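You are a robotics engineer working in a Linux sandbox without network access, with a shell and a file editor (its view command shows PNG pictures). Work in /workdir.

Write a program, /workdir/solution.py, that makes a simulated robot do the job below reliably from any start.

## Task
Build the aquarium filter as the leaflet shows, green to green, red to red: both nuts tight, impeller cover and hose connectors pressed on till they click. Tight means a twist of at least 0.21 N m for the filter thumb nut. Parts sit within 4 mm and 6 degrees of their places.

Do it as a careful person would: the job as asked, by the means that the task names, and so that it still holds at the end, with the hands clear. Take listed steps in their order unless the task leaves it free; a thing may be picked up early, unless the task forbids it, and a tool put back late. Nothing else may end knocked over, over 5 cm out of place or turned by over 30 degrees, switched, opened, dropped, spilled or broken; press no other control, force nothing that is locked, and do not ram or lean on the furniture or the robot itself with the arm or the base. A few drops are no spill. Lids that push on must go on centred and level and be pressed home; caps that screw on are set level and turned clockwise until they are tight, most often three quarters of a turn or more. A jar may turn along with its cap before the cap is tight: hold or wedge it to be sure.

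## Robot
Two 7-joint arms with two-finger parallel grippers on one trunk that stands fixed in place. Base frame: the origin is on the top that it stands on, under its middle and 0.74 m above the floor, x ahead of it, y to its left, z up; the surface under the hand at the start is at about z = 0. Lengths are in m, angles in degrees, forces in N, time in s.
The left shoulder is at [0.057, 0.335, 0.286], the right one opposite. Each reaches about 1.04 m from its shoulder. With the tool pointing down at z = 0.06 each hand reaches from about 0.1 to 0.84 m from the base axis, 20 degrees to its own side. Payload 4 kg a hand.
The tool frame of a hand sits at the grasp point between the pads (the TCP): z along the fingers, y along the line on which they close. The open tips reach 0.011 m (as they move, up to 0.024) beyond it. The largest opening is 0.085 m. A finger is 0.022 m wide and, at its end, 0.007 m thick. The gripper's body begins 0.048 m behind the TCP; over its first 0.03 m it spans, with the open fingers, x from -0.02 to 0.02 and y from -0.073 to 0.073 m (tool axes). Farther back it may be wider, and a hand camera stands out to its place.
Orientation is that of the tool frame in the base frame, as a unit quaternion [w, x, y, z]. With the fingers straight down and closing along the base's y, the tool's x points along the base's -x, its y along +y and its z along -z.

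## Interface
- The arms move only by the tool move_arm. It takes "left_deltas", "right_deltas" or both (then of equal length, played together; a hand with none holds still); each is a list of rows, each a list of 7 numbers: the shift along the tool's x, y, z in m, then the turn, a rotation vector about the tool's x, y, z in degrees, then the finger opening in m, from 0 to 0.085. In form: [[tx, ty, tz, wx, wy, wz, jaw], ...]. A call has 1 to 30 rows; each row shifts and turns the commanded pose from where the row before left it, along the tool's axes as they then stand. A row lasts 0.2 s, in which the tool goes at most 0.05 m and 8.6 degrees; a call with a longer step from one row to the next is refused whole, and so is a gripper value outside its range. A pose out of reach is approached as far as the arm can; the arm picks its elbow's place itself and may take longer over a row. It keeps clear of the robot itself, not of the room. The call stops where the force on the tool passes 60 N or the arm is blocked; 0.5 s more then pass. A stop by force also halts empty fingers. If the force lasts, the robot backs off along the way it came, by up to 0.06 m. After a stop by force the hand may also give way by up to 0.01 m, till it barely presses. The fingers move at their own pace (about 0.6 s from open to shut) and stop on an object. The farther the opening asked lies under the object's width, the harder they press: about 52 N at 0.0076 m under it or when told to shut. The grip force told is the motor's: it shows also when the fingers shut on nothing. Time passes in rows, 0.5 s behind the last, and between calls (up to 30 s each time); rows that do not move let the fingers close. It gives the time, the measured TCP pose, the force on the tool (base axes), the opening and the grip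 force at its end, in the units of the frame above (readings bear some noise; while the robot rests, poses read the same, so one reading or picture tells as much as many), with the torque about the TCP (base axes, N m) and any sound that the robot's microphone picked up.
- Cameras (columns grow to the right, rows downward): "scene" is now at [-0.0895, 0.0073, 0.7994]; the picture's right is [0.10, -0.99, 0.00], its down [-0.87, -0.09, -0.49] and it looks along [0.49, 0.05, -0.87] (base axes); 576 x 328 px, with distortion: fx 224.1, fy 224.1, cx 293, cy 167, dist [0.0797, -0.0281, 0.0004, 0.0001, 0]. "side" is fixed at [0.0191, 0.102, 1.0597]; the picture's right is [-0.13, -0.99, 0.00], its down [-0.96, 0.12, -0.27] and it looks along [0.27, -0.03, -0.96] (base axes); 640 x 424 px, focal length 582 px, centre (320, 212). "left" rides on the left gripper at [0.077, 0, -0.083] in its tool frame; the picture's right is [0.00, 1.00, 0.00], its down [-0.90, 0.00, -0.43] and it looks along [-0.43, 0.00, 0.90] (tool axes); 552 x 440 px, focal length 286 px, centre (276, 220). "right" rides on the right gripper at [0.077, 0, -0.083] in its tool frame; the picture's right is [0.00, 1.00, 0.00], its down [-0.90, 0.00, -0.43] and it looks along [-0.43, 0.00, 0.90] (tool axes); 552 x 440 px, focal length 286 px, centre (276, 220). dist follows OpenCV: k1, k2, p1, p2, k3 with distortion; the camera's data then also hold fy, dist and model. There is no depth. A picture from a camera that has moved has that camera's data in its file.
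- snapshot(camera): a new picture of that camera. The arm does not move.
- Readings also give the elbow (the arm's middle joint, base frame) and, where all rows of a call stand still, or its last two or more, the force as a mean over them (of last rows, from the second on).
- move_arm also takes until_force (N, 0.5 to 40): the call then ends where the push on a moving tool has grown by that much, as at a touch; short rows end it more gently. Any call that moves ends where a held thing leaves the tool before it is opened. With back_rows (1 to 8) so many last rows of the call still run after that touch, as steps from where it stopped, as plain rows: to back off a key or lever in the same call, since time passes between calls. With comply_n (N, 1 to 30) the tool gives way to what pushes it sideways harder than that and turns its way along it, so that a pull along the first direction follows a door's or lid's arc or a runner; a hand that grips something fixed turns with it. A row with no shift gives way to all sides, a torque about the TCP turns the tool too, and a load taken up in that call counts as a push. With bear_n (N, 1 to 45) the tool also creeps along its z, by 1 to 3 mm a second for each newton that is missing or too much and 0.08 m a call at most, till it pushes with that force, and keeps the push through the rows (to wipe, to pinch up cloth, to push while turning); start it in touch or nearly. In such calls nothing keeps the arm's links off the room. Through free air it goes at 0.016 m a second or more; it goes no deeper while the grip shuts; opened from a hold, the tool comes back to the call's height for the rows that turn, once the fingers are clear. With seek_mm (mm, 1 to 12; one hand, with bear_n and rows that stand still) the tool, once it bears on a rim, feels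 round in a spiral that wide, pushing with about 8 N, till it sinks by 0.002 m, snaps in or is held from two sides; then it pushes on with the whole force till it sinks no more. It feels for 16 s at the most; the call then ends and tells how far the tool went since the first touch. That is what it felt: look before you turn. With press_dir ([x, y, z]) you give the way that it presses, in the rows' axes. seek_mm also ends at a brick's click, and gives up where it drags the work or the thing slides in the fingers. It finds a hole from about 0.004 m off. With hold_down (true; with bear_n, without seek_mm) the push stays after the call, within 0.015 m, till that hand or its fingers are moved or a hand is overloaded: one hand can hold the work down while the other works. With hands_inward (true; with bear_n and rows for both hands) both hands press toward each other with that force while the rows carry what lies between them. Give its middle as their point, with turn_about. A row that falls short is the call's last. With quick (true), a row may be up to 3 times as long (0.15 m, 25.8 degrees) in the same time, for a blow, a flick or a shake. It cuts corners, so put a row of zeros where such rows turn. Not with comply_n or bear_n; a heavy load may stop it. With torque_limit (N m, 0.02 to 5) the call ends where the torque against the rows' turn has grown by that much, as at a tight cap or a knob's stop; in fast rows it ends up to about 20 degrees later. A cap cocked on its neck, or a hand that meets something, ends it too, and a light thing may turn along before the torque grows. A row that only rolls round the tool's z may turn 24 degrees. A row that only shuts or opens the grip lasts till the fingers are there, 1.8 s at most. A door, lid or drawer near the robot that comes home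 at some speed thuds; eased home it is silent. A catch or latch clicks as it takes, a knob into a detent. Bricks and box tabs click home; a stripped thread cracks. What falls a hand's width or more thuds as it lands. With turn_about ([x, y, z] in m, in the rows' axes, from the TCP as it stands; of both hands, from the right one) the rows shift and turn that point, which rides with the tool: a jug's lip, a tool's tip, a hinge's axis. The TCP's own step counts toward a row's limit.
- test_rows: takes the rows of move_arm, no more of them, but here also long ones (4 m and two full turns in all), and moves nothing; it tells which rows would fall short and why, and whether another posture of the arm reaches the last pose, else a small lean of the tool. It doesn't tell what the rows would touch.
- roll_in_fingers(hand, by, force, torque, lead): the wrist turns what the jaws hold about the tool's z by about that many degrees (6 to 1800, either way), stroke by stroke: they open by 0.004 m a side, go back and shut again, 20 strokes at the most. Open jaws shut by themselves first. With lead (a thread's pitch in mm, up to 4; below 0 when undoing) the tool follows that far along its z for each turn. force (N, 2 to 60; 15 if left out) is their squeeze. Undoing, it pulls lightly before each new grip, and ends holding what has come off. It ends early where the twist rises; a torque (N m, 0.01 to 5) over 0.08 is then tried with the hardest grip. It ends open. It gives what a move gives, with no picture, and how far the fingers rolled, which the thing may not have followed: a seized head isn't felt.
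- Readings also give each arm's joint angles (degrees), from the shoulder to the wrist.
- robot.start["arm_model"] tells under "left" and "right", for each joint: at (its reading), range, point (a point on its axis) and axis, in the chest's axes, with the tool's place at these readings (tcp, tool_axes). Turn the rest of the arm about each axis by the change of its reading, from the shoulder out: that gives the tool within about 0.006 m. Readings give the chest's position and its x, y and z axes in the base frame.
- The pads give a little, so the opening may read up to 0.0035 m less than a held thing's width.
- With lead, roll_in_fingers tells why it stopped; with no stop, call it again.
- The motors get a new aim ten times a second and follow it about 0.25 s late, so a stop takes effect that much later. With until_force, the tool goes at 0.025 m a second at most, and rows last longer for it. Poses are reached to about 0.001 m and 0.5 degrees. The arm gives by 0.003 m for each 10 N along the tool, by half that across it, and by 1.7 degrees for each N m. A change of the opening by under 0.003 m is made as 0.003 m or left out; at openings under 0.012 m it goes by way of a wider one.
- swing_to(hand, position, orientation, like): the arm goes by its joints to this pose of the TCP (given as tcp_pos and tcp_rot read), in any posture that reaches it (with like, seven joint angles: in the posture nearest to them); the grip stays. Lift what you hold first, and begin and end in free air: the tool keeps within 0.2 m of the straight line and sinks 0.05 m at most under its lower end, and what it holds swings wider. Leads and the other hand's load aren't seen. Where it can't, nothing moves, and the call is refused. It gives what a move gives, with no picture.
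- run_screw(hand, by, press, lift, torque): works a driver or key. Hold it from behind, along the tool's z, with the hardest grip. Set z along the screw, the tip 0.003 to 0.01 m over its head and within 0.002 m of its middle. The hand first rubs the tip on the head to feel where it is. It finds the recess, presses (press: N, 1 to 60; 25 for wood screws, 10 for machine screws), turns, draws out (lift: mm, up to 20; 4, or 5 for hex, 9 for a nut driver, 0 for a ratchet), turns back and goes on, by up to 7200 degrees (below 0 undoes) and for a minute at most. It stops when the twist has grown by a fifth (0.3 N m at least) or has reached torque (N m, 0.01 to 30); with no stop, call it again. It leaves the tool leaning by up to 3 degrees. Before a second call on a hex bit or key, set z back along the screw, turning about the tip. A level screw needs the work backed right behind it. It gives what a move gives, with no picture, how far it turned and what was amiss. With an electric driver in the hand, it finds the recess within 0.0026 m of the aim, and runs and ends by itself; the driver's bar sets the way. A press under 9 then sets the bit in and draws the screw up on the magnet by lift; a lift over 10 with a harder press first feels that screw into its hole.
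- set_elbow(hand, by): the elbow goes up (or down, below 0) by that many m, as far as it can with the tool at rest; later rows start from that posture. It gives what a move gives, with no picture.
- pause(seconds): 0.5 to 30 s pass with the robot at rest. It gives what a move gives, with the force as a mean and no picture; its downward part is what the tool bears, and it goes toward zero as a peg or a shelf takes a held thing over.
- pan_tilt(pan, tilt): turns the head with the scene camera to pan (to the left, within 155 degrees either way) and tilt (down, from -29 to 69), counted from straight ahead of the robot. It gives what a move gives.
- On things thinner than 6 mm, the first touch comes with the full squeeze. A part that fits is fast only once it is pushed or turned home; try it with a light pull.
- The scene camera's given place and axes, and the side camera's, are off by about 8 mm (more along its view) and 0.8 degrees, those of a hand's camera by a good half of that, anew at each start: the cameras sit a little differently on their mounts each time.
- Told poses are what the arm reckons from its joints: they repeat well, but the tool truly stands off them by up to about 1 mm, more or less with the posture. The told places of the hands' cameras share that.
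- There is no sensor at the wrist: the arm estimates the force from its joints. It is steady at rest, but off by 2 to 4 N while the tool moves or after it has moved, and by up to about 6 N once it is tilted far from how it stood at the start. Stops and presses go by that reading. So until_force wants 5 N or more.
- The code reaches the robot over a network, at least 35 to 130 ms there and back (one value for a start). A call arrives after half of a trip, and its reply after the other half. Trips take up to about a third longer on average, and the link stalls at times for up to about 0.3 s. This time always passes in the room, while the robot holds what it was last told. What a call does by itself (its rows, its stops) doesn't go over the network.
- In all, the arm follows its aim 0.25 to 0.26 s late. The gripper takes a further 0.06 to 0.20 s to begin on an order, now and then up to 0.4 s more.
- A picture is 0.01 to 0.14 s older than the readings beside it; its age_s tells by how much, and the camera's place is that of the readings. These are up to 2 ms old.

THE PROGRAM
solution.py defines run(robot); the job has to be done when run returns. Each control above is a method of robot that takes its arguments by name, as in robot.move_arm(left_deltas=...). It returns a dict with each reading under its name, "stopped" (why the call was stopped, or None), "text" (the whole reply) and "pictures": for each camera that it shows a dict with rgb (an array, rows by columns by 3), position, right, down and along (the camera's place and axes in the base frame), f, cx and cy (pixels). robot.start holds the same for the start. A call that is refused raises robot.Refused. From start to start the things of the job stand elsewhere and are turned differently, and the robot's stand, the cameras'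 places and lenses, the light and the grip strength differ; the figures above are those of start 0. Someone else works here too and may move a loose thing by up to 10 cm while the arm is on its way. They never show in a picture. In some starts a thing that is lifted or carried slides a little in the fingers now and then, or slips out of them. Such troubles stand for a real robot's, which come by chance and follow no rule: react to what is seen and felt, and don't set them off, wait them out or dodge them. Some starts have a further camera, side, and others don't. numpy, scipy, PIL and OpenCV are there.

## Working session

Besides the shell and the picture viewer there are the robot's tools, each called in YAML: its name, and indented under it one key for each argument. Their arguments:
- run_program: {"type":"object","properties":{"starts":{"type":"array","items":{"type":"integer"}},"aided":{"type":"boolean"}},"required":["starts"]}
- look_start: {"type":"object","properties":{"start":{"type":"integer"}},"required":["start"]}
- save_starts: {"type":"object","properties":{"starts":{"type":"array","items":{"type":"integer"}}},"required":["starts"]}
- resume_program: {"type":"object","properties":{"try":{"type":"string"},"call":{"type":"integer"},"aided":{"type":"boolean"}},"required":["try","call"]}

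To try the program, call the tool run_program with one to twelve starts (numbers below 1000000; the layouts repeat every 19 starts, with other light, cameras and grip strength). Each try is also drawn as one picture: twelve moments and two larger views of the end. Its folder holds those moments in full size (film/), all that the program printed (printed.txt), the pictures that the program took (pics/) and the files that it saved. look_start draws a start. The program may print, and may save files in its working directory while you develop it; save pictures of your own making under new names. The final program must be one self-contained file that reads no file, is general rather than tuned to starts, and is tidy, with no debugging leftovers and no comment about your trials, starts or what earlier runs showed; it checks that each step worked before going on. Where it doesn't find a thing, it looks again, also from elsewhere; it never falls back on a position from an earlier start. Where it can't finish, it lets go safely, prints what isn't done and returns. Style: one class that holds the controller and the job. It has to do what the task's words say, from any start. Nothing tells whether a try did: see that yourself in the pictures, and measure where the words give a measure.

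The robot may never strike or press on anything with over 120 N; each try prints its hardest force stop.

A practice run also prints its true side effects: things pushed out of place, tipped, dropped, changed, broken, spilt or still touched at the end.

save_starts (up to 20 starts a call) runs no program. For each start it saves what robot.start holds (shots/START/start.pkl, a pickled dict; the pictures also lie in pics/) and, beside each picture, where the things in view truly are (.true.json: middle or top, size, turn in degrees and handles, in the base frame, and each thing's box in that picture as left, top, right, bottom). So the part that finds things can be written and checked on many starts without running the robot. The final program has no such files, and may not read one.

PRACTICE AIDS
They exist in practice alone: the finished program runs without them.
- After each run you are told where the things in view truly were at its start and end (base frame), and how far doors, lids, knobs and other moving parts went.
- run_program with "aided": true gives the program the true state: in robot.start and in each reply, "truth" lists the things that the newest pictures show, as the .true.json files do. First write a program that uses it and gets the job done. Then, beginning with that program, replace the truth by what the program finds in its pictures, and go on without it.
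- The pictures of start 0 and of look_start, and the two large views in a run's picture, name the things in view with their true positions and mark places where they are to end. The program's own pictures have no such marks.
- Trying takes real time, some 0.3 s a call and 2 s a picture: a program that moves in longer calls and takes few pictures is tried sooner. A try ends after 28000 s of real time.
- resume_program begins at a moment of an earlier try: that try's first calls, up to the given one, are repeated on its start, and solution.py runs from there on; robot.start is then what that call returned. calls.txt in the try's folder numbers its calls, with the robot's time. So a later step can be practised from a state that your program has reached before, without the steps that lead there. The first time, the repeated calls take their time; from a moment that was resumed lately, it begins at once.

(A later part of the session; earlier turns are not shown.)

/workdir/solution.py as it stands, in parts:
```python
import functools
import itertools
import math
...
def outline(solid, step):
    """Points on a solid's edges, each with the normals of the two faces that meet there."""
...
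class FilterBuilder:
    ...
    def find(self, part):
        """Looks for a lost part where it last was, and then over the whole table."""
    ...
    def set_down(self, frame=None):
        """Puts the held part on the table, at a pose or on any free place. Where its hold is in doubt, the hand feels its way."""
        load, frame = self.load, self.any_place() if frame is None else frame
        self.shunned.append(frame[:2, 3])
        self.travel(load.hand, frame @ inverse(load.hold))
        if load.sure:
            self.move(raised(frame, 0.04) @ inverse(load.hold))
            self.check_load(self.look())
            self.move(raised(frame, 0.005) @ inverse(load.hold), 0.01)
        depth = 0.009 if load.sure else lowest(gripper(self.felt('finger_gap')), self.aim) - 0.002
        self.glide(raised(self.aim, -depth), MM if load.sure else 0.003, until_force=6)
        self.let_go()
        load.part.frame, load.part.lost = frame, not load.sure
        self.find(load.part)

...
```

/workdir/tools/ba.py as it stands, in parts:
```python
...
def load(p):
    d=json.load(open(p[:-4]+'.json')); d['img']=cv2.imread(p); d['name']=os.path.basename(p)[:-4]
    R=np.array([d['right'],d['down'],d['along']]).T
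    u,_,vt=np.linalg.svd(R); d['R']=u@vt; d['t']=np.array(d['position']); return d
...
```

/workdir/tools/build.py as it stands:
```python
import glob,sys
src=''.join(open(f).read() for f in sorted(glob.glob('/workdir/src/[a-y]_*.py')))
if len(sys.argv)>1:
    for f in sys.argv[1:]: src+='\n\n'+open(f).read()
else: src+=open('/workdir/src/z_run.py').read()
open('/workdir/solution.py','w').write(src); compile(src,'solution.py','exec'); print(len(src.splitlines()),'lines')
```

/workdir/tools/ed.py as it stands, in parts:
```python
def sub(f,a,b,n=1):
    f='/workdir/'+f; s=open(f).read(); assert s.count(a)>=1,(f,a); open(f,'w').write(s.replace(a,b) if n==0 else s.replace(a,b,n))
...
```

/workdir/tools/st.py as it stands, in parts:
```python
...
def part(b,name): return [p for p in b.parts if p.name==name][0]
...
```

```bash
cd /workdir && cat src/f_parts.py
```

```text
# ---------------------------------------------------------------- the parts and their places

def grips(width, tip, squeeze, leans, yaws=(0,), fits=True, base=LEVEL, drop=0):
    """Ways to hold a part, each with the tool's pose in the part's frame.

    The fingers close on the width, by squeeze more than that, and reach down to the height tip over the base (all in
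    mm). They lean about the line on which they close. With a grip that fits, the part can go into the filter,
    though it may have to drop the last mm of its way.
    """
    made = []
    for yaw, lean in itertools.product(yaws, sorted({sign * lean for lean in leans for sign in (1, -1)})):
        corner = BITE * abs(math.cos(math.radians(lean))) + 11 * MM * abs(math.sin(math.radians(lean)))
        pinch = base @ turn(Z, yaw) @ pose(z=tip * MM + corner) @ turn(Y, lean)
        made.append(Record(frame=pinch @ pose(z=fingertip(width * MM) - BITE) @ DOWN, width=width * MM,
                           squeeze=squeeze * MM, lean=abs(lean), fits=fits, drop=drop * MM, rough=False))
    return made


def rough_grips(part):
    """Grips from all round on the top of a part however it lies. It may shift in them, so they only serve to move it."""
    made = []
    for yaw in range(0, 180, 15):
        points = carry(turn(Z, -yaw) @ part.frame, part.sort.skin)
        points = points[points[:, 2] > points[:, 2].max() - 0.03]
        low, high = points.min(0), points.max(0)
        base = inverse(part.frame) @ turn(Z, yaw) @ pose(*(low + high)[:2] / 2, low[2])
        width = round((high - low)[1] / MM)
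        if width * MM < OPEN - 0.008:
            made += grips(width, 3, width, (0, 15, 30, 45, 60), (0, 180), False, base)
    return [Record(**{**vars(grip), 'rough': True}) for grip in made]


def overturned(middle):
    return pose(z=2 * middle[2]) @ turn(Y, 180)


def kind(form, colours, marks=(), tilts=(LEVEL,), yaws=(0,), holds=(), entry=0):
    """A sort of part: how it looks, how it can lie, and how it is held.

    Marks are colours with the shapes that show them. Turned by the yaws it looks the same, and a plain box does so
    upside down too. Entry is how far (mm) over its seat it first meets the filter.
    """
    rim = np.concatenate([outline(solid, 0.002)[:, 0] for solid in form.solids])
    middle, upright = (rim.min(0) + rim.max(0)) / 2, [turn(Z, yaw) for yaw in yaws]
    twins = upright + [twin @ overturned(middle) for twin in upright if len(form.solids) == 1]
    rests = [pose(*-carry(tilt, middle)[:2], -carry(tilt, rim)[:, 2].min()) @ tilt for tilt in tilts]
    return Record(form=form, skin=skin(form), middle=middle, size=np.linalg.norm((rim - middle), axis=1).max(),
                  colours=colours, marks=[Record(colours=shown, form=mark, skin=skin(mark)) for shown, mark in ((colours, form), *marks)],
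                  rests=rests, upright=upright, twins=twins, round=len(yaws) > 2, grips=holds, entry=entry * MM)


def with_part(sort, part, seat):
    """The filter's kind once a part sits in it."""
    added = [Record(**{**vars(solid), 'frame': seat @ solid.frame}) for solid in part.form.solids]
    return kind(shape(*sort.form.solids, *added, step=3), sort.colours | part.colours)


def medium(form, colours, thickness, tip, squeeze):
    return kind(form, colours, tilts=(LEVEL, turn(Y, 90), turn(X, 90)), yaws=(0, 180), entry=90,
                holds=grips(78.7, tip, squeeze, (0, 15, 30, 45)) + grips(78.7, 60, squeeze, (60, 90), fits=False)
                + grips(thickness, 65, min(squeeze, 10), (0, 30, 45, 60, 90), [90], False))


def lid_grips():
    """The lid would hide the case from a camera that leans over it, so such grips only serve to move it."""
    holds = grips(43, 38, 7, (0, 15, 30, 45), (90, 270))
    for grip in holds:
        grip.fits = grip.frame[2, 0] < 0.01
    return holds


def connector(colours, mark):
    by_barbs, by_socket = grips(15, 23.8, 10, [0]), grips(23.6, 1.5, 4, (20, 40, 50, 60, 80, 100, 120), fits=False)
    by_ends = grips(48, -6, 4, (0, 15), (90, 270), False, pose(z=24 * MM) @ turn(Y, 90))
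    return kind(CONNECTOR, colours, [(mark, CONNECTOR)], (LEVEL, turn(Y, 101)), ALL_ROUND, by_barbs + by_socket + by_ends, 10.5)


ALL_ROUND = range(0, 360, 30)
TUMBLING = (20, 35, 45, 55, 75, 90, 105, 120, 135)
KINDS = {
    'case': kind(CASE, PALE | DARK,
                 holds=[grip for y in (-43, 43) for grip in grips(4, 52, 4, (0, 20), (0, 180), False, pose(-25 * MM, y * MM))]),
    'lid': kind(LID, DARK | RED | GREEN, [(RED, shape(drum((36, 38), 16, 58))), (GREEN, shape(drum((36, 38), 16, -58)))],
                (LEVEL, turn(X, 90), turn(X, -90)), holds=lid_grips(), entry=50),
    'carbon cartridge': medium(CARBON, ORANGE, 30.4, 70, 3),
    'blue foam': medium(FOAM, BLUE, 38.8, 66, 20),
    'black foam': medium(FOAM, DARK, 38.8, 66, 20),
    'stand': kind(STAND, TEAL | PALE | DARK, [(TEAL, shape(block((5, 65), 48, (0, 5))))]),
    'grid': kind(GRID, PALE | DARK, tilts=(LEVEL, turn(Y, 90)), yaws=(0, 180), entry=64,
                 holds=grips(80, 70, 3, (0, 15, 30, 45)) + grips(80, 70, 3, [30], drop=12) + grips(80, 50, 3, (60, 90), fits=False)),
    'cover': kind(COVER, PALE, tilts=[turn(Y, tilt) for tilt in (0, 90, 138, 180)], yaws=ALL_ROUND, entry=9,
                  holds=grips(16, 21.5, 6, [0]) + grips(44, 1.5, 4, TUMBLING, fits=False)),
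    'nut': kind(NUT, PALE, tilts=[turn(Y, tilt) for tilt in (0, 90, 180)], yaws=ALL_ROUND, entry=14,
                holds=grips(27, 4, 4, [0]) + grips(27, 1.5, 4, TUMBLING, fits=False)),
    'impeller': kind(IMPELLER, YELLOW | DARK, [(YELLOW, shape(drum((28, 43), 12)))],
                     [turn(Y, tilt) for tilt in (0, 76, 180)], range(0, 360, 60),
                     grips(26, 36, 2.5, [0], drop=2) + grips(28, 20, 5, TUMBLING, fits=False)
                     + grips(14, 1.5, 4, (75, 90, 105), fits=False), entry=36),
    'red connector': connector(RED | ORANGE, RED),
    'green connector': connector(GREEN, GREEN),
}
STAND_SLOTS = [pose(x * MM, 0, 5 * MM) for x in (-50, -5, 5, 50)]
LEAFLET = [('impeller', 71, 32.5), ('cover', 71, 60.5), ('grid', 1.4, 6), ('grid', -52.3, 6), ('carbon cartridge', 24, 6),
           ('blue foam', -25.4, 6), ('black foam', -77.7, 6), ('lid', 0, 70), ('nut', 110, 106), ('nut', -110, 106),
           ('red connector', 58, 106.7), ('green connector', -58, 106.7)]


def near_by(sort, frame, views, shift):
    """Fits a standing part that should be within the shift of a pose, but may have been pushed farther."""
    close = match(sort, frame, views, play(sort, frame, shift, 0.0006))
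    starts = [pose(*0.012 * np.array(step)) @ frame for step in itertools.product((-1, 0, 1), repeat=2)]
    rough = max((match(sort, start, views, play(sort, start, 0.005), 24) for start in starts), key=lambda found: found.worth)
    far = match(sort, rough.frame, views, play(sort, rough.frame, 0.001, 0.0006))
    return far if far.worth > close.worth + 0.05 and far.count > 0.8 * close.count else close


def squeezed(foam, hold, gap):
    """The kind of a foam while it is held between fingers this far apart."""
    half = np.where(np.abs(hold[1, :3]) > 0.7, gap / 2, FOAM.halves[0]) / MM - 0.3
    return Record(**{**vars(foam), 'form': shape(block(*half, pose(*foam.middle)), step=3)})


def in_fingers(load, views, slides, swivels):
    """Fits a held part, starting from downward slides and from swivels between the fingers; small changes are preferred.

    One picture hardly shows depth, so the part is taken not to slide sideways.
    """
    sorts, tool = [load.part.sort], views[0].tool
    if load.part.sort.form is FOAM:
        sorts = [squeezed(load.part.sort, load.hold, views[0].gap + more * MM) for more in (0, -1.2, 1.2)]
    pinch = pose(z=fingertip(load.grip.width) - BITE)
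    before, down = inverse(pinch) @ load.hold, -tool[2, :3]
    doubt = block_diag([0.002 * down, 0.0002 * Y, 0.0001 * np.cross(down, Y)], *np.radians([0.3, 2.5, 0.5]))

    def fitted(sort, slide, swivel):
        start = pose(*slide * down) @ turn(Y, swivel) @ before
        found = fit(sort.form, tool @ pinch @ start, views, doubt @ adjoint(inverse(start)).T, 14)
        change = twist_of(inverse(tool @ pinch) @ found.frame @ inverse(before))
        found.slide, found.swivel, found.fill = change[:3] @ down, math.degrees(change[4]), fill(sort, found.frame, views)
        found.worth = (found.score + (found.fill - halo(sort, found.frame, views)) / 3
                       - 3 * abs(found.slide) - abs(found.swivel) / 250)
        return found

    best = max(itertools.starmap(fitted, itertools.product(sorts[:1], slides, swivels)), key=lambda found: found.worth)
    return max((fitted(sort, best.slide, best.swivel) for sort in sorts), key=lambda found: found.worth)


def seat_fits(sort, seat, views):
    """Fits of a part at all heights at which it can stick over its seat."""
    starts = [raised(seat, height) for height in np.arange(0, sort.entry + 0.008, 0.005)]
    return [match(sort, start, views, play(sort, start, 0.0004 if sort.round else 0.001, 0.0012), 8) for start in starts]


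def in_seat(sort, seat, views):
    """The best fit of a part in or over its seat; the seat itself is preferred."""
    fits = seat_fits(sort, seat, views)
    for found in fits:
        found.worth -= 0.1 * (found.frame[2, 3] > seat[2, 3] + 0.003)
    return best_of(fits)


def raised(frame, height):
    return pose(z=height) @ frame


def backed(tool, height):
    """A tool pose raised so that fingers on either side of a part slide off it, however they slant."""
    up = Z - tool[2, 1] * tool[:3, 1]
    return pose(*min(height, 0.05) * up[:2] / max(up[2], 0.5), height) @ tool


def at_height(frame, height):
    return raised(frame, height - frame[2, 3])


def beads(points, radius):
    """Balls (x, y, z, radius) strung closely along a line through the points."""
    string = np.concatenate([np.linspace(a, b, 2 + int(np.linalg.norm(np.subtract(b, a)) / 0.02))
                             for a, b in itertools.pairwise(points)])
    return np.c_[string, np.full(len(string), radius)]


def balls_on(part):
    return np.pad(carry(part.frame, part.sort.skin), ((0, 0), (0, 1)))


def apart(part, other):
    return cdist(balls_on(part), balls_on(other)).min()


def mast(pan):
    """Balls that fill the mast: its foot, the plate on that, and the leaning pole, which turn with the head."""
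    plate, pole = carry(turn(Z, pan), [[(-0.11, 0, 0.1), (0.055, 0, 0.1)], [(0, 0, 0.1), (-0.12, 0, 0.8)]])
    return np.r_[beads([0 * Z, 0.04 * Z], 0.058), beads([0.05 * Z, 0.08 * Z], 0.04), beads(plate, 0.028), beads(pole, 0.025)]


def clearance(form, frames, balls):
    """How far the shape keeps from the balls, at each of its poses."""
    if not len(frames):
        return np.zeros(0)
    swept = np.concatenate([carry(frame, form.corners) for frame in frames])
    for axis in (1, 0, 2):
        balls = balls[abs(balls[:, axis] - np.clip(balls[:, axis], swept[:, axis].min(), swept[:, axis].max())) < balls[:, 3] + 0.04]
    low, high, gaps = form.corners.min(0), form.corners.max(0), []
    for frame in frames:
        local = carry(inverse(frame), balls[:, :3])
        near = (np.maximum(low - local, local - high).max(1) - balls[:, 3]) < 0.04
        gaps.append((distance(form, local[near]) - balls[near, 3]).min(initial=0.04))
    return np.array(gaps)


def map_cells(points):
    """Rows and columns of the table's map under the points."""
    cells = np.clip((points[..., :2] - MAP_CORNER) / CELL, 0, np.subtract(MAP_SIZE, 1)).astype(int)
    return cells[..., 1], cells[..., 0]


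def relief(balls, berth):
    """Map of how high the balls reach within a berth round each cell."""
    tops = np.zeros(MAP_SIZE[::-1], np.float32)
    np.maximum.at(tops, map_cells(balls), balls[:, 2] + balls[:, 3])
    return cv2.dilate(tops, cv2.getStructuringElement(cv2.MORPH_ELLIPSE, (2 * round(berth / CELL) + 1,) * 2))


def arc(start, goal, bulge, yaw):
    """Poses at height zero on a bulging way from one pose to another, turning by the yaw about the vertical."""
    way = (goal - start)[:2, 3]
    aside = bulge * np.array([-way[1], way[0]]) / (np.linalg.norm(way) + 1e-9)
    facing = pose(rotation=start[:3, :3])
    tipping = twist_of(inverse(turn(Z, yaw) @ facing) @ pose(rotation=goal[:3, :3]))
    count = int(np.clip(max((np.linalg.norm(way) + abs(bulge)) / 0.022, gap_between(start, goal)[1] / 7, abs(yaw) / 7), 2, 26))
    return [pose(*start[:2, 3] + share * way + 4 * share * (1 - share) * aside) @ turn(Z, share * yaw) @ facing
            @ nudge(share * tipping) for share in np.linspace(0, 1, count + 1)]


def lowest(form, frame):
    return carry(frame, form.corners)[:, 2].min()


def repeats(visits, hand, goal):
    """How many of the visits brought this hand to much the same pose."""
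    return sum(other == hand and np.less(gap_between(goal, earlier), (0.03, 25)).all() for other, earlier in visits)


def points_down(tool, slant=0.25):
    """Whether a tool pose reaches down steeply enough, with its fingers closing along a line of this slant at most."""
    return tool[2, 2] < -0.42 and abs(tool[2, 1]) < slant
```

```bash
cd /workdir && cat src/g_builder.py src/z_run.py
```

```text
# ---------------------------------------------------------------- the robot and its job

class FilterBuilder:
    """Drives the two arms and builds the filter. A setback raises RuntimeError, and the step is tried again."""

    def __init__(self, robot):
        self.robot, self.reading = robot, robot.start
        self.chains = {hand: arm_chain(robot.start['arm_model'][hand], robot.start['chest position']) for hand in HANDS}
        self.aims = {hand: self.tool(hand) for hand in HANDS}
        self.jaw = {hand: OPEN for hand in HANDS}
        self.cameras = {}
        self.hand, self.load = 'right', None
        self.parts = [Record(name=name, sort=sort, frame=None, seat=None, lost=True, vague=False, fast=False, rolled=0)
                      for name, sort in KINDS.items() for _ in range(2 if name in ('grid', 'nut') else 1)]
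        self.filter, self.slid, self.setback = self.parts[0], False, None
        self.clutter = np.zeros((0, 4))
        self.table, self.spots = np.ones(MAP_SIZE[::-1], bool), np.zeros((0, 2))
        self.arms = {hand: np.r_[self.pedestals(), self.parked_arm(OTHER[hand])] for hand in HANDS}
        self.tried, self.barred, self.shunned, self.searches = [], [], [], 0

    # ------------------------------------------------------------ controller

    @staticmethod
    def expect(condition, trouble):
        if not condition:
            raise RuntimeError(trouble)

    def call(self, control, **arguments):
        self.reading = getattr(self.robot, control)(**arguments)
        if self.load and self.load.part.name in SNAP_ON:
            self.load.part.fast |= any(word in str(self.reading.get('heard')) for word in ('snap', 'click'))
        return self.reading['stopped']

    def tool(self, hand=None):
        hand = hand or self.hand
        w, x, y, z = self.reading[hand + '_tcp_rot']
        return pose(*self.reading[hand + '_tcp_pos'], Rotation.from_quat([x, y, z, w]).as_matrix())

    def joints(self, hand):
        return np.array(self.reading[hand + '_joint angles'])

    def felt(self, name):
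        return self.reading[f'{self.hand}_{name}']

    @property
    def aim(self):
        """The commanded pose of the working hand, which the rows of its next call start from."""
        return self.aims[self.hand]

    @property
    def held(self):
        """The load, if it is in the working hand."""
        return self.load if self.load and self.load.hand == self.hand else None

    def follow(self, goal):
        shift, turned = gap_between(goal, self.tool())
        self.aims[self.hand] = goal if shift < 0.0025 and turned < 1.2 else self.tool()

    def glide(self, goal, pace=0.035, via=(), **options):
        """Moves the tool straight to the goal, by the pace (m) a row at most; tells why it stopped short, if it did."""
        start, rows = self.aim, []
        for here, there in itertools.pairwise([start, *via, goal]):
            shift, turned = gap_between(here, there)
            rows += rows_between(here, there, max(1, math.ceil(max(shift / pace, turned / 7.5) - 1e-6)), self.jaw[self.hand])
        for first in range(0, len(rows), 30):
            stopped = self.call('move_arm', **{self.hand + '_deltas': rows[first:first + 30]}, **options)
            if 'left the tool' in str(stopped) and self.grasps() and not via:
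                self.aims[self.hand] = self.tool()
                return self.glide(goal, pace, **options)
            if stopped:
                twist, got = twist_of(inverse(start) @ goal), (inverse(start) @ self.tool())[:3, 3]
                goal = start @ nudge(twist * (got @ twist[:3]) / (twist[:3] @ twist[:3] + 1e-12))
                break
        self.follow(goal)
        return stopped

    def can_pass(self, poses):
        """Whether the arm can lead the tool through the poses from where it is."""
        rows = [rows_between(here, there, 1, self.jaw[self.hand])[0] for here, there in itertools.pairwise([self.aim, *poses])]
        return 'short' not in self.robot.test_rows(**{self.hand + '_deltas': rows})['text']

    def arrive(self, goal):
        """Checks that the hand got to the goal. Where it falls short, it does not go again."""
        if gap_between(goal, self.tool())[0] > 0.004:
            self.barred += self.tried[-1:]
            raise RuntimeError('the hand fell short')

    def move(self, goal, pace=0.035):
        """Moves all the way, and downward with care. After a press the arm's aim lies under the tool, hence the second go."""
        guard = {'until_force': 12} if goal[2, 3] < self.aim[2, 3] - 0.005 else {}
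        for _ in range(2):
            stopped = self.glide(goal, pace, **guard)
            self.expect(not stopped, stopped)
            if gap_between(goal, self.tool())[0] < 0.004:
                break
        self.arrive(goal)

    def feel(self, goal, pace, force):
        """Moves till the push has grown by the force; tells whether it met something."""
        stopped = self.glide(goal, pace, until_force=force)
        self.expect('left the tool' not in str(stopped), stopped)
        if not stopped:
            self.arrive(goal)
        return bool(stopped)

    def push_line(self):
        """The way to push so as to press straight down: inward, as the arm bows outward under the load."""
        return -(turn(Z, heading(self.aim[:3, 3] - self.chains[self.hand].points[0])) @ turn(Y, BOWING))[:3, 2]

    def bear(self, force, way, shift=(0, 0), **options):
        """Pushes with a force for a while, after a level shift."""
        jaw = self.jaw[self.hand]
        rows = rows_between(self.aim, pose(*shift) @ self.aim, 1, jaw) + rows_between(LEVEL, LEVEL, 4, jaw)
        self.call('move_arm', **{self.hand + '_deltas': rows}, bear_n=force, press_dir=(way @ self.aim[:3, :3]).tolist(), **options)
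        self.aims[self.hand] = self.tool()

    def ease(self):
        """Takes back a push that the arm still keeps up."""
        for _ in range(3):
            if self.felt('wrist_force')[2] > 5:
                self.glide(pose(*-GIVE * self.felt('wrist_force')[2] * self.push_line()) @ self.aim)

    def set_jaw(self, gap):
        self.jaw[self.hand] = float(np.clip(gap, 0, OPEN))
        self.glide(self.aim)

    def grasps(self):
        return self.felt('finger_force') > 1.5 and self.felt('finger_gap') > 0.002

    def swing(self, joints, splits):
        """Swings to a posture, halving a refused way so many times at most; tells whether the arm got there."""
        goal = forward(self.chains[self.hand], joints)[0]
        x, y, z, w = Rotation.from_matrix(goal[:3, :3]).as_quat().tolist()
        try:
            stopped = self.call('swing_to', hand=self.hand, position=goal[:3, 3].tolist(), orientation=[w, x, y, z],
                                like=joints.tolist())
        except self.robot.Refused:
            halfway = (self.joints(self.hand) + joints) / 2
            return splits > 0 and self.swing(halfway, splits - 1) and self.swing(joints, splits - 1)
        self.follow(goal)
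        self.expect(not stopped, stopped)
        return True

    # ------------------------------------------------------------ keeping clear

    def mast(self):
        return mast(self.reading['head pan, tilt'][0])

    def pedestals(self):
        return np.concatenate([beads([chain.points[0] * (1, 1, 0), chain.points[1]], ARM_RADIUS) for chain in self.chains.values()])

    def parked_arm(self, hand):
        joints, room = postures(self.chains[hand], [PARKING[hand]])
        tool, places = forward(self.chains[hand], joints[0, room[0].argmax()])
        return np.r_[beads([*places[1::2], tool[:3, 3]], ARM_RADIUS), [[*places[1], SHOULDER_RADIUS]]]

    def body(self, hand):
        """Balls that fill the robot's frame and the other arm where it is parked."""
        return np.r_[self.mast(), self.arms[hand]]

    def standing(self, but=None):
        """The parts whose places are known, save the one in the hand."""
        return [part for part in self.parts if not part.lost and part is not but and not (self.load and part is self.load.part)]

    def things(self, but=None):
        """Balls that stand for all that is on the table; the filter counts even while it is out of sight."""
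        parts = self.standing(but)
        if self.filter.lost and self.filter.frame is not None:
            parts.append(self.filter)
        return np.concatenate([self.clutter, *map(balls_on, parts)])

    def stances(self, hand, goals, rise):
        """For each goal and posture, the joint angles so far over it and how awkward it is to go down from there."""
        joints, room = postures(self.chains[hand], [raised(goal, height) for goal in goals for height in (0, rise)])
        links = forward(self.chains[hand], joints)[1][..., 3:6:2, :]
        forearm = np.linspace(links[..., 0, :], links[..., 1, :], 5)
        body = self.body(hand)
        body = body[np.linalg.norm(body[:, :2] - self.chains[hand].points[0, :2], axis=1) > 0.02]
        spare = (cdist(forearm.reshape(-1, 3), body[:, :3]) - body[:, 3]).min(1).reshape(forearm.shape[:-1]).min(0)
        cost = (np.where(room > 3, np.maximum(25 - room, 0) / 10, np.inf) + np.abs(ELBOW_SWINGS) / 60
                + np.abs(joints[..., [0, 2, 6]]).sum(-1) / 400 + np.maximum(0.11 - spare, 0) * 60)
        return joints[1::2], cost.reshape(len(goals), 2, -1).max(1)

    def easiest(self, hand, goals, gap, but=None, rise=0.17):
        """Cost and number of the tool pose that is easiest to go down to with this opening."""
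        numbers = [k for k, goal in enumerate(goals) if points_down(goal, 0.58) and not repeats(self.barred, hand, goal)]
        best = (np.inf, None)
        if numbers:
            costs = self.stances(hand, [goals[k] for k in numbers], rise)[1].min(1)
            costs += [4 * repeats(self.tried, hand, goals[k]) ** 2 + 12 * abs(goals[k][2, 1]) for k in numbers]
            whole, balls = gripper(gap, True), np.r_[self.things(but), self.body(hand)]
            for cost, k in sorted(zip(costs, numbers)):
                if cost + 1 < best[0] and lowest(whole, goals[k]) > 0:
                    room = clearance(whole, [backed(goals[k], share * rise) for share in (0, 0.12, 0.3, 0.6, 1)], balls).min()
                    if room > 0.0007:
                        best = min(best, (cost + 0.02 / min(room, 0.02), k))
        return best

    def travel(self, hand, goal):
        """Gets the other arm out of the way and brings the hand straight over the goal."""
        self.park(OTHER[hand])
        self.hand = hand
        self.tried.append((hand, goal))
        self.cross(goal)

    def park(self, hand):
        if gap_between(self.tool(hand), PARKING[hand])[0] > 0.02:
            self.hand = hand
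            self.cross(PARKING[hand])

    def swept(self):
        """The shapes that move with the working hand, each with its pose on the tool."""
        load = [(self.load.part.sort.form, self.load.hold)] if self.held else []
        return [(gripper(self.jaw[self.hand], True), LEVEL), *load]

    def keeps_off_robot(self, path):
        """Whether hand and load keep clear of the robot on a way, or at least as clear as at its ends."""
        rooms = (clearance(form, path @ hold, self.body(self.hand)) for form, hold in self.swept())
        return all(room.min() > min(0.02, room[0], room[-1]) - MM for room in rooms)

    def passes(self, joints):
        """Whether a swing to a posture keeps hand and load off the table, all that stands on it, and the robot."""
        path, balls = forward(self.chains[self.hand], np.linspace(self.joints(self.hand), joints, 30))[0], self.things()
        return all(min(lowest(form, frame) for frame in path @ hold) > 0.07
                   and clearance(form, path @ hold, balls[balls[:, 2] > 0.04]).min() > 0.03
                   for form, hold in self.swept()) and self.keeps_off_robot(path)

    def vault(self, goal, splits=0):
        """Rises and swings over the goal, in the easiest posture that a clear way leads to; tells whether one did."""
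        for height in TRAVEL_HEIGHT + np.arange(5) * 0.04:
            if self.aim[2, 3] < height - 0.002:
                stopped = self.glide(at_height(self.aim, height))
                self.expect(not stopped, stopped)
            (ends,), (cost,) = self.stances(self.hand, [goal], max(0, height - goal[2, 3]))
            cost = cost + np.abs(ends - self.joints(self.hand)).sum(1) / 600
            for k in np.argsort(cost)[:min(4, np.isfinite(cost).sum())]:
                if self.passes(ends[k]) and self.swing(ends[k], splits):
                    return True
        return False

    def routes(self, goal):
        """Ways to a pose straight over the goal that follow the heights of what stands below, the lowest and shortest first.

        Loose parts get a wide berth, as someone may have moved them since they were seen.
        """
        loose = [balls_on(part) for part in self.standing(self.filter) if part.sort.grips]
        tops = np.maximum(relief(self.things(), 0.028), relief(np.concatenate([np.zeros((0, 4)), *loose]), 0.1))
        tops += 0.02 if self.held and self.held.sure else 0.08
        points = np.concatenate([carry(hold, np.r_[form.corners, skin(form, 0.015)]) for form, hold in self.swept()])
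        least = (heading(goal[:3, 1]) - heading(self.aim[:3, 1]) + 180) % 360 - 180
        yaws, routes = [yaw for yaw in (least - 360, least, least + 360) if abs(yaw) < 330], []
        for yaw, bulge in itertools.product(yaws, (0, 0.08, -0.08, 0.2, -0.2, 0.35, -0.35)):
            flat = arc(self.aim, goal, bulge, yaw)
            if min(frame[0, 3] for frame in flat) < min(0.15, self.aim[0, 3], goal[0, 3]) - 0.02:
                continue
            swept = np.array([carry(frame, points) for frame in flat])
            heights = ndimage.maximum_filter1d((tops[map_cells(swept)] - swept[..., 2]).max(1), 3)
            heights[-1] = max(heights[-1], goal[2, 3])
            for floor in (0, TRAVEL_HEIGHT):
                route = np.array([raised(frame, max(height, floor)) for frame, height in zip(flat, heights)])
                places = np.array([self.aim, *route, goal])[:, :3, 3]
                steps = np.linalg.norm(np.diff(places, axis=0), axis=1)
                routes.append((steps @ (0.05 + (places[1:, 2] + places[:-1, 2]) / 2) + abs(yaw) / 1e4, route))
        return [route for _, route in sorted(routes, key=lambda pair: pair[0])]

    def convey(self, goal):
        """Glides over the goal by the best route that keeps off the robot and that the arm can go; tells whether one did."""
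        for route in self.routes(goal):
            if self.keeps_off_robot(route) and self.can_pass([*route, goal]):
                stopped = self.glide(route[-1], 0.025, list(route[:-1]))
                self.expect(not stopped, stopped)
                return gap_between(route[-1], self.tool())[0] < 0.01
        return False

    def reaches(self, goal):
        """Takes the hand over the goal if one move can. A load is kept low."""
        first, second = (self.convey, self.vault) if self.held else (self.vault, self.convey)
        return first(goal) or second(goal) or self.vault(goal, 2)

    def cross(self, goal):
        """Brings the hand straight over the goal, by way of the open room ahead of where it starts and ends if need be."""
        def ahead(frame):
            return pose(0.35 - frame[0, 3]) @ at_height(frame, max(frame[2, 3], TRAVEL_HEIGHT))

        arrived = (self.reaches(goal) or self.convey(ahead(self.aim)) and self.reaches(goal)
                   or self.reaches(ahead(goal)) and self.reaches(goal))
        self.expect(arrived, f'the {self.hand} hand finds no way')


def run(robot):
    FilterBuilder(robot).build()
```

```bash
cd /workdir/tools && cat ed.py && cat > e.py <<'E'
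from ed import *
sub('i_job', """        load.part.frame, load.part.lost = frame, not load.sure
        self.find(load.part)""", """        load.part.frame, load.part.lost, load.part.vague = frame, not load.sure, load.part.name == 'grid'
        self.find(load.part)""")
sub('i_job', '''"""Puts the held part on the table, at a pose or on any free place. Where its hold is in doubt, the hand feels its way."""''',
'''"""Puts the held part on the table, at a pose or on any free place.

        Where its hold is in doubt, the hand feels its way. Such a part is then looked for, and so is a grid, which may topple.
        """''')
sub('a_geometry', "import functools\n", '''"""Builds the aquarium filter in the leaflet's order.

The hand cameras find the parts by colour and outline. Each part is taken by sight, measured in the fingers, lined up
over its seat and put in by touch; its click, its twist or a last look tells that it is home.
"""
import functools
''')
E
python3 e.py; cd ..; python3 tools/build.py; python3 - <<'E'
import ast,re,collections
s=open('/workdir/solution.py').read()
t=ast.parse(s)
names=[]
for n in ast.walk(t):
    if isinstance(n,ast.FunctionDef): names.append(n.name)
for n in t.body:
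    if isinstance(n,ast.Assign):
        for x in n.targets:
            names+= [y.id for y in ast.walk(x) if isinstance(y,ast.Name)]
    if isinstance(n,(ast.Import,ast.ImportFrom)): names+=[a.asname or a.name for a in n.names]
used=collections.Counter([n.id for n in ast.walk(t) if isinstance(n,ast.Name) and isinstance(n.ctx,ast.Load)]+[n.attr for n in ast.walk(t) if isinstance(n,ast.Attribute)])
print([n for n in names if not used[n]])
L=[len(l) for l in s.splitlines()]; print(max(L), sum(l>130 for l in L), sum(l>120 for l in L))
print([l for l in s.splitlines() if 'print(' in l or 'open(' in l or 'truth' in l])
E
```

```text
def sub(f,a,b,n=1):
    f='/workdir/'+f; s=open(f).read(); assert s.count(a)>=1,(f,a); open(f,'w').write(s.replace(a,b) if n==0 else s.replace(a,b,n))
def between(f,a,b,new):
    f='/workdir/'+f; s=open(f).read(); i=s.index(a); j=s.index(b,i+1) if b else len(s); open(f,'w').write(s[:i]+new+s[j:])
2073 lines
['run', '__init__']
138 14 58
['            print(f\'Stopped: {self.setback}. Not fitted: {", ".join(name for name, _, _ in todo)}.\')', "            print(f'The hand could not be cleared: {trouble}.')"]Traceback (most recent call last):
  File "/workdir/tools/e.py", line 2, in <module>
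    sub('i_job', """        load.part.frame, load.part.lost = frame, not load.sure
    ~~~^^^^^^^^^^^^^^^^^^^^^^^^^^^^^^^^^^^^^^^^^^^^^^^^^^^^^^^^^^^^^^^^^^^^^^^^^^^
            self.find(load.part)""", """        load.part.frame, load.part.lost, load.part.vague = frame, not load.sure, load.part.name == 'grid'
            ^^^^^^^^^^^^^^^^^^^^^^^^^^^^^^^^^^^^^^^^^^^^^^^^^^^^^^^^^^^^^^^^^^^^^^^^^^^^^^^^^^^^^^^^^^^^^^^^^^^^^^^^^^^^^^^^^^^^^^^^^^^^^^^^^^^^^
            self.find(load.part)""")
            ^^^^^^^^^^^^^^^^^^^^^^^^
  File "/workdir/tools/ed.py", line 2, in sub
    f='/workdir/'+f; s=open(f).read(); assert s.count(a)>=1,(f,a); open(f,'w').write(s.replace(a,b) if n==0 else s.replace(a,b,n))
                       ~~~~^^^
FileNotFoundError: [Errno 2] No such file or directory: '/workdir/i_job'
```

```bash
cd /workdir/tools && sed -i "s/sub('i_job'/sub('src\/i_job.py'/; s/sub('a_geometry'/sub('src\/a_geometry.py'/" e.py && python3 e.py; cd ..; awk 'length>128{print FILENAME":"FNR": "$0}' src/*.py; cat dev/base.py dev/trace.py | head -120
```

```text
src/b_models.py:43:              *[block((x - 1.5, x + 1.5), y, (6, 68)) for x in (-56.4, -48.2, -2.7, 5.5) for y in ((-41, -37.3), (37.3, 41))], step=3)
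src/b_models.py:45:             (drum((36, 47.5), 7.1, x), ring(36.7, 17.4, x), ring(47.5, 4.4, x))], ring(36, 4.1, -110), ring(36, 4.1, 110), step=3)
src/b_models.py:55: CONNECTOR = shape(drum((0, 22), 11.8), drum((22, 24.5), (11.8, 9), drawn=False), ring(0, 7.7), drum((24.5, 42.5), 7.6, drawn=False),
src/c_fit.py:130:     return Record(frame=frame @ nudge(so_far @ freedom), score=agree @ probed.share / probed.share.sum(), count=probed.share.sum())
src/d_find.py:153:     """Whether a posed part lies close by one of the things, and sinks neither into the table nor into a part known in the view."""
src/d_find.py:205:         score = -(over < -0.003).mean(1) / 2 - 5 * np.maximum(over.min(1), 0) - 0.03 * ((places - place) ** 2).sum(1) / sort.size ** 2
src/d_find.py:213:     turns = (LEVEL if rest is None else rest)[:3, :3].T @ Rotation.from_rotvec(axes * rng.uniform(-3.2, 3.2, (75 * kept, 3))).as_matrix()
src/d_find.py:229:     turned = angle(first[:3, 2], second[:3, 2]) / 2 if sort.round else min(gap_between(first, second @ twin)[1] for twin in sort.twins)
src/d_find.py:320:     """The cells of the table: among what stands on it, and where the views agree on the wood's grain, as they do not on the floor."""
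src/f_parts.py:50:                   colours=colours, marks=[Record(colours=shown, form=mark, skin=skin(mark)) for shown, mark in ((colours, form), *marks)],
src/f_parts.py:92:                  holds=grips(80, 70, 3, (0, 15, 30, 45)) + grips(80, 70, 3, [30], drop=12) + grips(80, 50, 3, (60, 90), fits=False)),
src/f_parts.py:205:         balls = balls[abs(balls[:, axis] - np.clip(balls[:, axis], swept[:, axis].min(), swept[:, axis].max())) < balls[:, 3] + 0.04]
src/g_builder.py:116:         self.call('move_arm', **{self.hand + '_deltas': rows}, bear_n=force, press_dir=(way @ self.aim[:3, :3]).tolist(), **options)
src/g_builder.py:152:         return np.concatenate([beads([chain.points[0] * (1, 1, 0), chain.points[1]], ARM_RADIUS) for chain in self.chains.values()])
src/h_seeing.py:73:             taken = self.tour(hand, [pose(*aside + (x, side * y), SURVEY_HEIGHT) @ turn(Z, side * yaw) @ DOWN for x, y, yaw in SURVEY])
src/h_seeing.py:118:         goals = [pose(*place[:2], level + height) @ turn(Z, yaw + 30 * self.searches) @ pose(0.07 - 0.35 * height + aside) @ DOWN
src/i_job.py:190:         """Feels for the way on where the part has caught on an edge, till it sinks by the depth; a soft one is taken out instead.
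import pickle, time, traceback, os
np.set_printoptions(suppress=True, linewidth=200, precision=2)
LOGF = open('log.txt', 'w', buffering=1)
def log(*a): print(*a, file=LOGF)
def fmt(T): return '[%.1f %.1f %.1f yaw %.1f tilt %.1f]' % (*(T[:3, 3] / MM), heading(T[:3, 0]), angle(T[:3, 2], Z))
def fmtw(T):
    t = twist_of(T); return '(%.2f %.2f %.2f | %.2f %.2f %.2f)' % (*(t[:3] / MM), *np.degrees(t[3:]))
TRUE = {'filter case': 'case', 'drip stand': 'stand', 'filter impeller': 'impeller', 'impeller cover': 'cover', 'filter grid': 'grid',
        'carbon cartridge': 'carbon cartridge', 'blue filter foam': 'blue foam', 'black filter foam': 'black foam', 'filter lid': 'lid',
        'filter thumb nut': 'nut', 'red hose connector': 'red connector', 'green hose connector': 'green connector'}
def true_frame(t):
    return pose(*t['centre']) @ turn(Z, t['yaw']) @ turn(Y, t['tilt'] if 'grid' not in t['name'] else 0) @ pose(z=-t['size'][2] / 2)
class Spy:
    def __init__(s, robot):
        s.robot, s.start, s.Refused, s.n, s.truth, s.hand = robot, robot.start, robot.Refused, 0, {}, 'right'
    def watch(s, o):
        T = o.get('truth') or []
        for t in T:
            if t['name'] == 'filter case': s.case = t
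        for t in T:
            if s.case and t['name'] in TRUE and t['name'] != 'filter case':
                p = carry(inverse(pose(*s.case['centre'][:2]) @ turn(Z, s.case['yaw'])), t['centre']) / MM
                if abs(p[0]) < 125 and abs(p[1]) < 50:
                    key = (TRUE[t['name']], (abs(p[0]) > 25) if 'grid' in t['name'] else p[0] > 0 if 'nut' in t['name'] else 0)
                    s.inside[key] = (*p, t['tilt'], (t['yaw'] - s.case['yaw'] + 90) % 180 - 90, s.n)
        for t in T:
            old = s.seen.setdefault(t['name'], []); c = np.array(t['centre'])
            if any(np.linalg.norm(c - q) < 0.004 for q in old): continue
            held = s.dev and s.dev.load and TRUE.get(t['name']) == s.dev.load.part.name
            if len(old) >= (2 if t['name'] in ('filter grid', 'filter thumb nut') else 1) and not held: log('   TRUTH #%d' % s.n, t['name'], 'now', t['centre'], t['yaw'], t['tilt'], 'was', old[-1].tolist())
            if not held: old.append(c)
    dev = None; seen = {}; case = None; inside = {}
    def __getattr__(s, name):
        def f(**k):
            s.n += 1
            h = s.hand = k.get('hand') or ('left' if 'left_deltas' in k else 'right' if 'right_deltas' in k else s.hand)
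            a = {x: y for x, y in k.items() if 'deltas' not in x and x not in ('orientation', 'like', 'hand')}
            if 'position' in a: a['position'] = np.round(a['position'], 3).tolist()
            if name == 'move_arm':
                r = np.array(k[h + '_deltas']); a['rows'] = len(r); a['sum'] = np.round(r.sum(0)[:6] * [1e3, 1e3, 1e3, 1, 1, 1], 1).tolist(); a['jaw'] = round(float(r[-1, 6]) * 1e3, 1)
            try: o = getattr(s.robot, name)(**k)
            except s.robot.Refused as e:
                log('   #%d' % s.n, name, h, a, 'REFUSED', e); raise
            if name == 'test_rows':
                log('   #%d test' % s.n, h[0], len(k[h + '_deltas']), o['text'][:160].replace('\n', ' ')); return o
            s.watch(o)
            if name == 'snapshot': s.truth = o.get('truth'); log('   #%d snap' % s.n, k['camera'])
            elif h + '_tcp_pos' in o:
                extra = [l for l in o['text'].split('\n') if l.strip() and not l.startswith(('left_', 'right_', 'time', 'chest', 'head pan')) and 'joints allow' not in l and 'stops so far' not in l and not l.startswith('truth')]
                log('   #%d t%.0f' % (s.n, o['time']), name, h[0], a, '->', (np.array(o[h + '_tcp_pos']) * 1e3).round(1).tolist(), 'F', o[h + '_wrist_force'], 'M', o[h + '_torque'],
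                    'gap %.1f %.0fN' % (o[h + '_finger_gap'] * 1e3, o[h + '_finger_force']), 'STOP' if o['stopped'] else '', ' | '.join(extra).replace('; the commanded pose now lies on the row\'s line, as far along as the tool got', '')[:500],
                    {x: y for x, y in o.items() if not x.startswith(('left', 'right', 'time', 'chest', 'head', 'text', 'stop', 'pictures', 'truth'))} or '')
            return o
        return f
_match = match
def match(sort, frame, views, freedom, reach=12):
    f = _match(sort, frame, views, freedom, reach); f.start = frame; MATCHES.append(f); del MATCHES[:-40]; return f
MATCHES = []
_in_fingers = in_fingers
def in_fingers(*a):
    f = _in_fingers(*a); MATCHES.append(f); return f
_near_by = near_by
def near_by(sort, frame, *a):
    f = _near_by(sort, frame, *a); f.start = frame; NEAR.append(f); return f
NEAR = []
def tell(f): return 'score %.2f fill %.2f n %d %s' % (f.score, f.fill, f.count, fmtw(inverse(f.start) @ f.frame))
class Dev(FilterBuilder):
    views = []; setbacks = []
    def snap(self):
        v = super().snap(); v.n = self.robot.n; v.truth = self.robot.truth; v.notes = []; v.state = [(p.name, p.frame, p.lost) for p in self.parts]; v.clutter = self.clutter; v.seat = next((p.seat for p in self.parts if p.seat is not None), None); self.views.append(v)
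        if len(self.views) > 30: self.flush(10)
        return v
    def flush(self, count):
        out = []
        for v in self.views[:count]:
            d = {k: x for k, x in vars(v).items() if k not in ('hiders', 'colours')}; d['image'] = cv2.imencode('.png', v.image.astype(np.uint8))[1]; out.append(d)
        del self.views[:count]
        if out: pickle.dump(out, open('views%04d.pkl' % out[0]['n'], 'wb'))
    def calibrate(self, views):
        c = super().calibrate(views); log('calib %.2f' % c.score, fmtw(inverse(MOUNT) @ c.true), c.balance); return c
    def take_stock(self, views, *a):
        t = time.process_time(); before = {id(p): p.lost for p in self.parts}; super().take_stock(views, *a)
        log('stock %.0fs' % (time.process_time() - t), *['%s %s;' % (p.name, 'LOST' if p.lost else fmt(p.frame) + ' ' + self.err(p.name, p.sort, p.frame, Record(truth=[t for v in views for t in v.truth or []]))) for p in self.parts if p.lost or before[id(p)]])
        for v in views: v.notes += [(p.sort.form, p.frame) for p in self.standing()]
    def err(self, name, sort, frame, view):
        c = carry(frame, sort.middle); T = [t for t in view.truth or [] if TRUE.get(t['name']) == name]
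        if not T: return 'ERR ?'
        t = min(T, key=lambda t: np.linalg.norm(c - t['centre'])); e = (c - t['centre']) / MM
        if name == 'case': e = (carry(frame, [0, 0, 0.06]) - t['centre']) / MM
        return 'ERR %.1f %.1f %.1f tilt %.0f/%.0f%s' % (*e, angle(frame[:3, 2], Z), t['tilt'], ' BAD' if np.abs(e).max() > 3 else '')
    def track(self, part, view, *a):
        NEAR.clear()
        try: super().track(part, view, *a)
        finally:
            f = NEAR[0]
            log('track', part.name, tell(f), fmt(f.frame), self.err(part.name, part.sort, f.frame, view), 'flip %.2f' % (NEAR[1].worth - f.worth) if len(NEAR) > 1 else ''); view.notes.append((part.sort.form, f.frame))
    def convey(self, goal):
        t = time.process_time(); ok = super().convey(goal); log('convey', ok, 'cpu %.1f' % (time.process_time() - t)); return ok
    def vault(self, goal, *a):
        ok = super().vault(goal, *a)
        if self.held or not ok: log('vault', ok, 'LOADED' if self.held else '')
        return ok
    def check_load(self, view):
        L = self.load; hold = L.hold; MATCHES.clear(); view.load = (L.part.name, L.hold, L.grip, L.score); view.others = [(p.name, p.frame) for p in self.parts if not p.lost and p is not L.part]
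        try: super().check_load(view)
        finally:
            if MATCHES:
                f = MATCHES[-1]; view.notes.append((L.part.sort.form, f.frame)); view.held = f.frame
                log('load', L.part.name, 'score %.2f fill %.2f n %d tries %d' % (f.score, f.fill, f.count, len(MATCHES)), 'change', fmtw(inverse(view.tool) @ f.frame @ inverse(hold)), self.err(L.part.name, L.part.sort, f.frame, view))
    def confirm(self, part, seat, leeway):
        try: super().confirm(part, seat, leeway)
        finally:
            v = self.views[-1]; off = self.standing_in(part, seat)[0]
            log('confirm', part.name, 'lost' if part.lost else '', 'off', (off / MM).round(1), 'leeway', leeway, 'tilt %.1f' % angle(part.frame[:3, 2], Z), self.err(part.name, part.sort, part.frame, v)); v.notes.append((part.sort.form, part.frame))
    def height_over(self, seat):
        if getattr(self, 'hn', 0) != self.robot.n: log('   at', fmtw(inverse(self.filter.frame @ seat) @ self.tool() @ self.load.hold))
        self.hn = self.robot.n; return super().height_over(seat)
    def grasp(self, way):
        log('pick', way.part.name, way.hand, 'lean', way.grip.lean, 'rough' if way.grip.rough else 'fits' if way.grip.fits else 'w%.0f' % (way.grip.width / MM), 'cost %.1f' % way.cost, 'cpu %.0f' % time.process_time()); super().grasp(way)
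    def set_down(self, frame=None):
```

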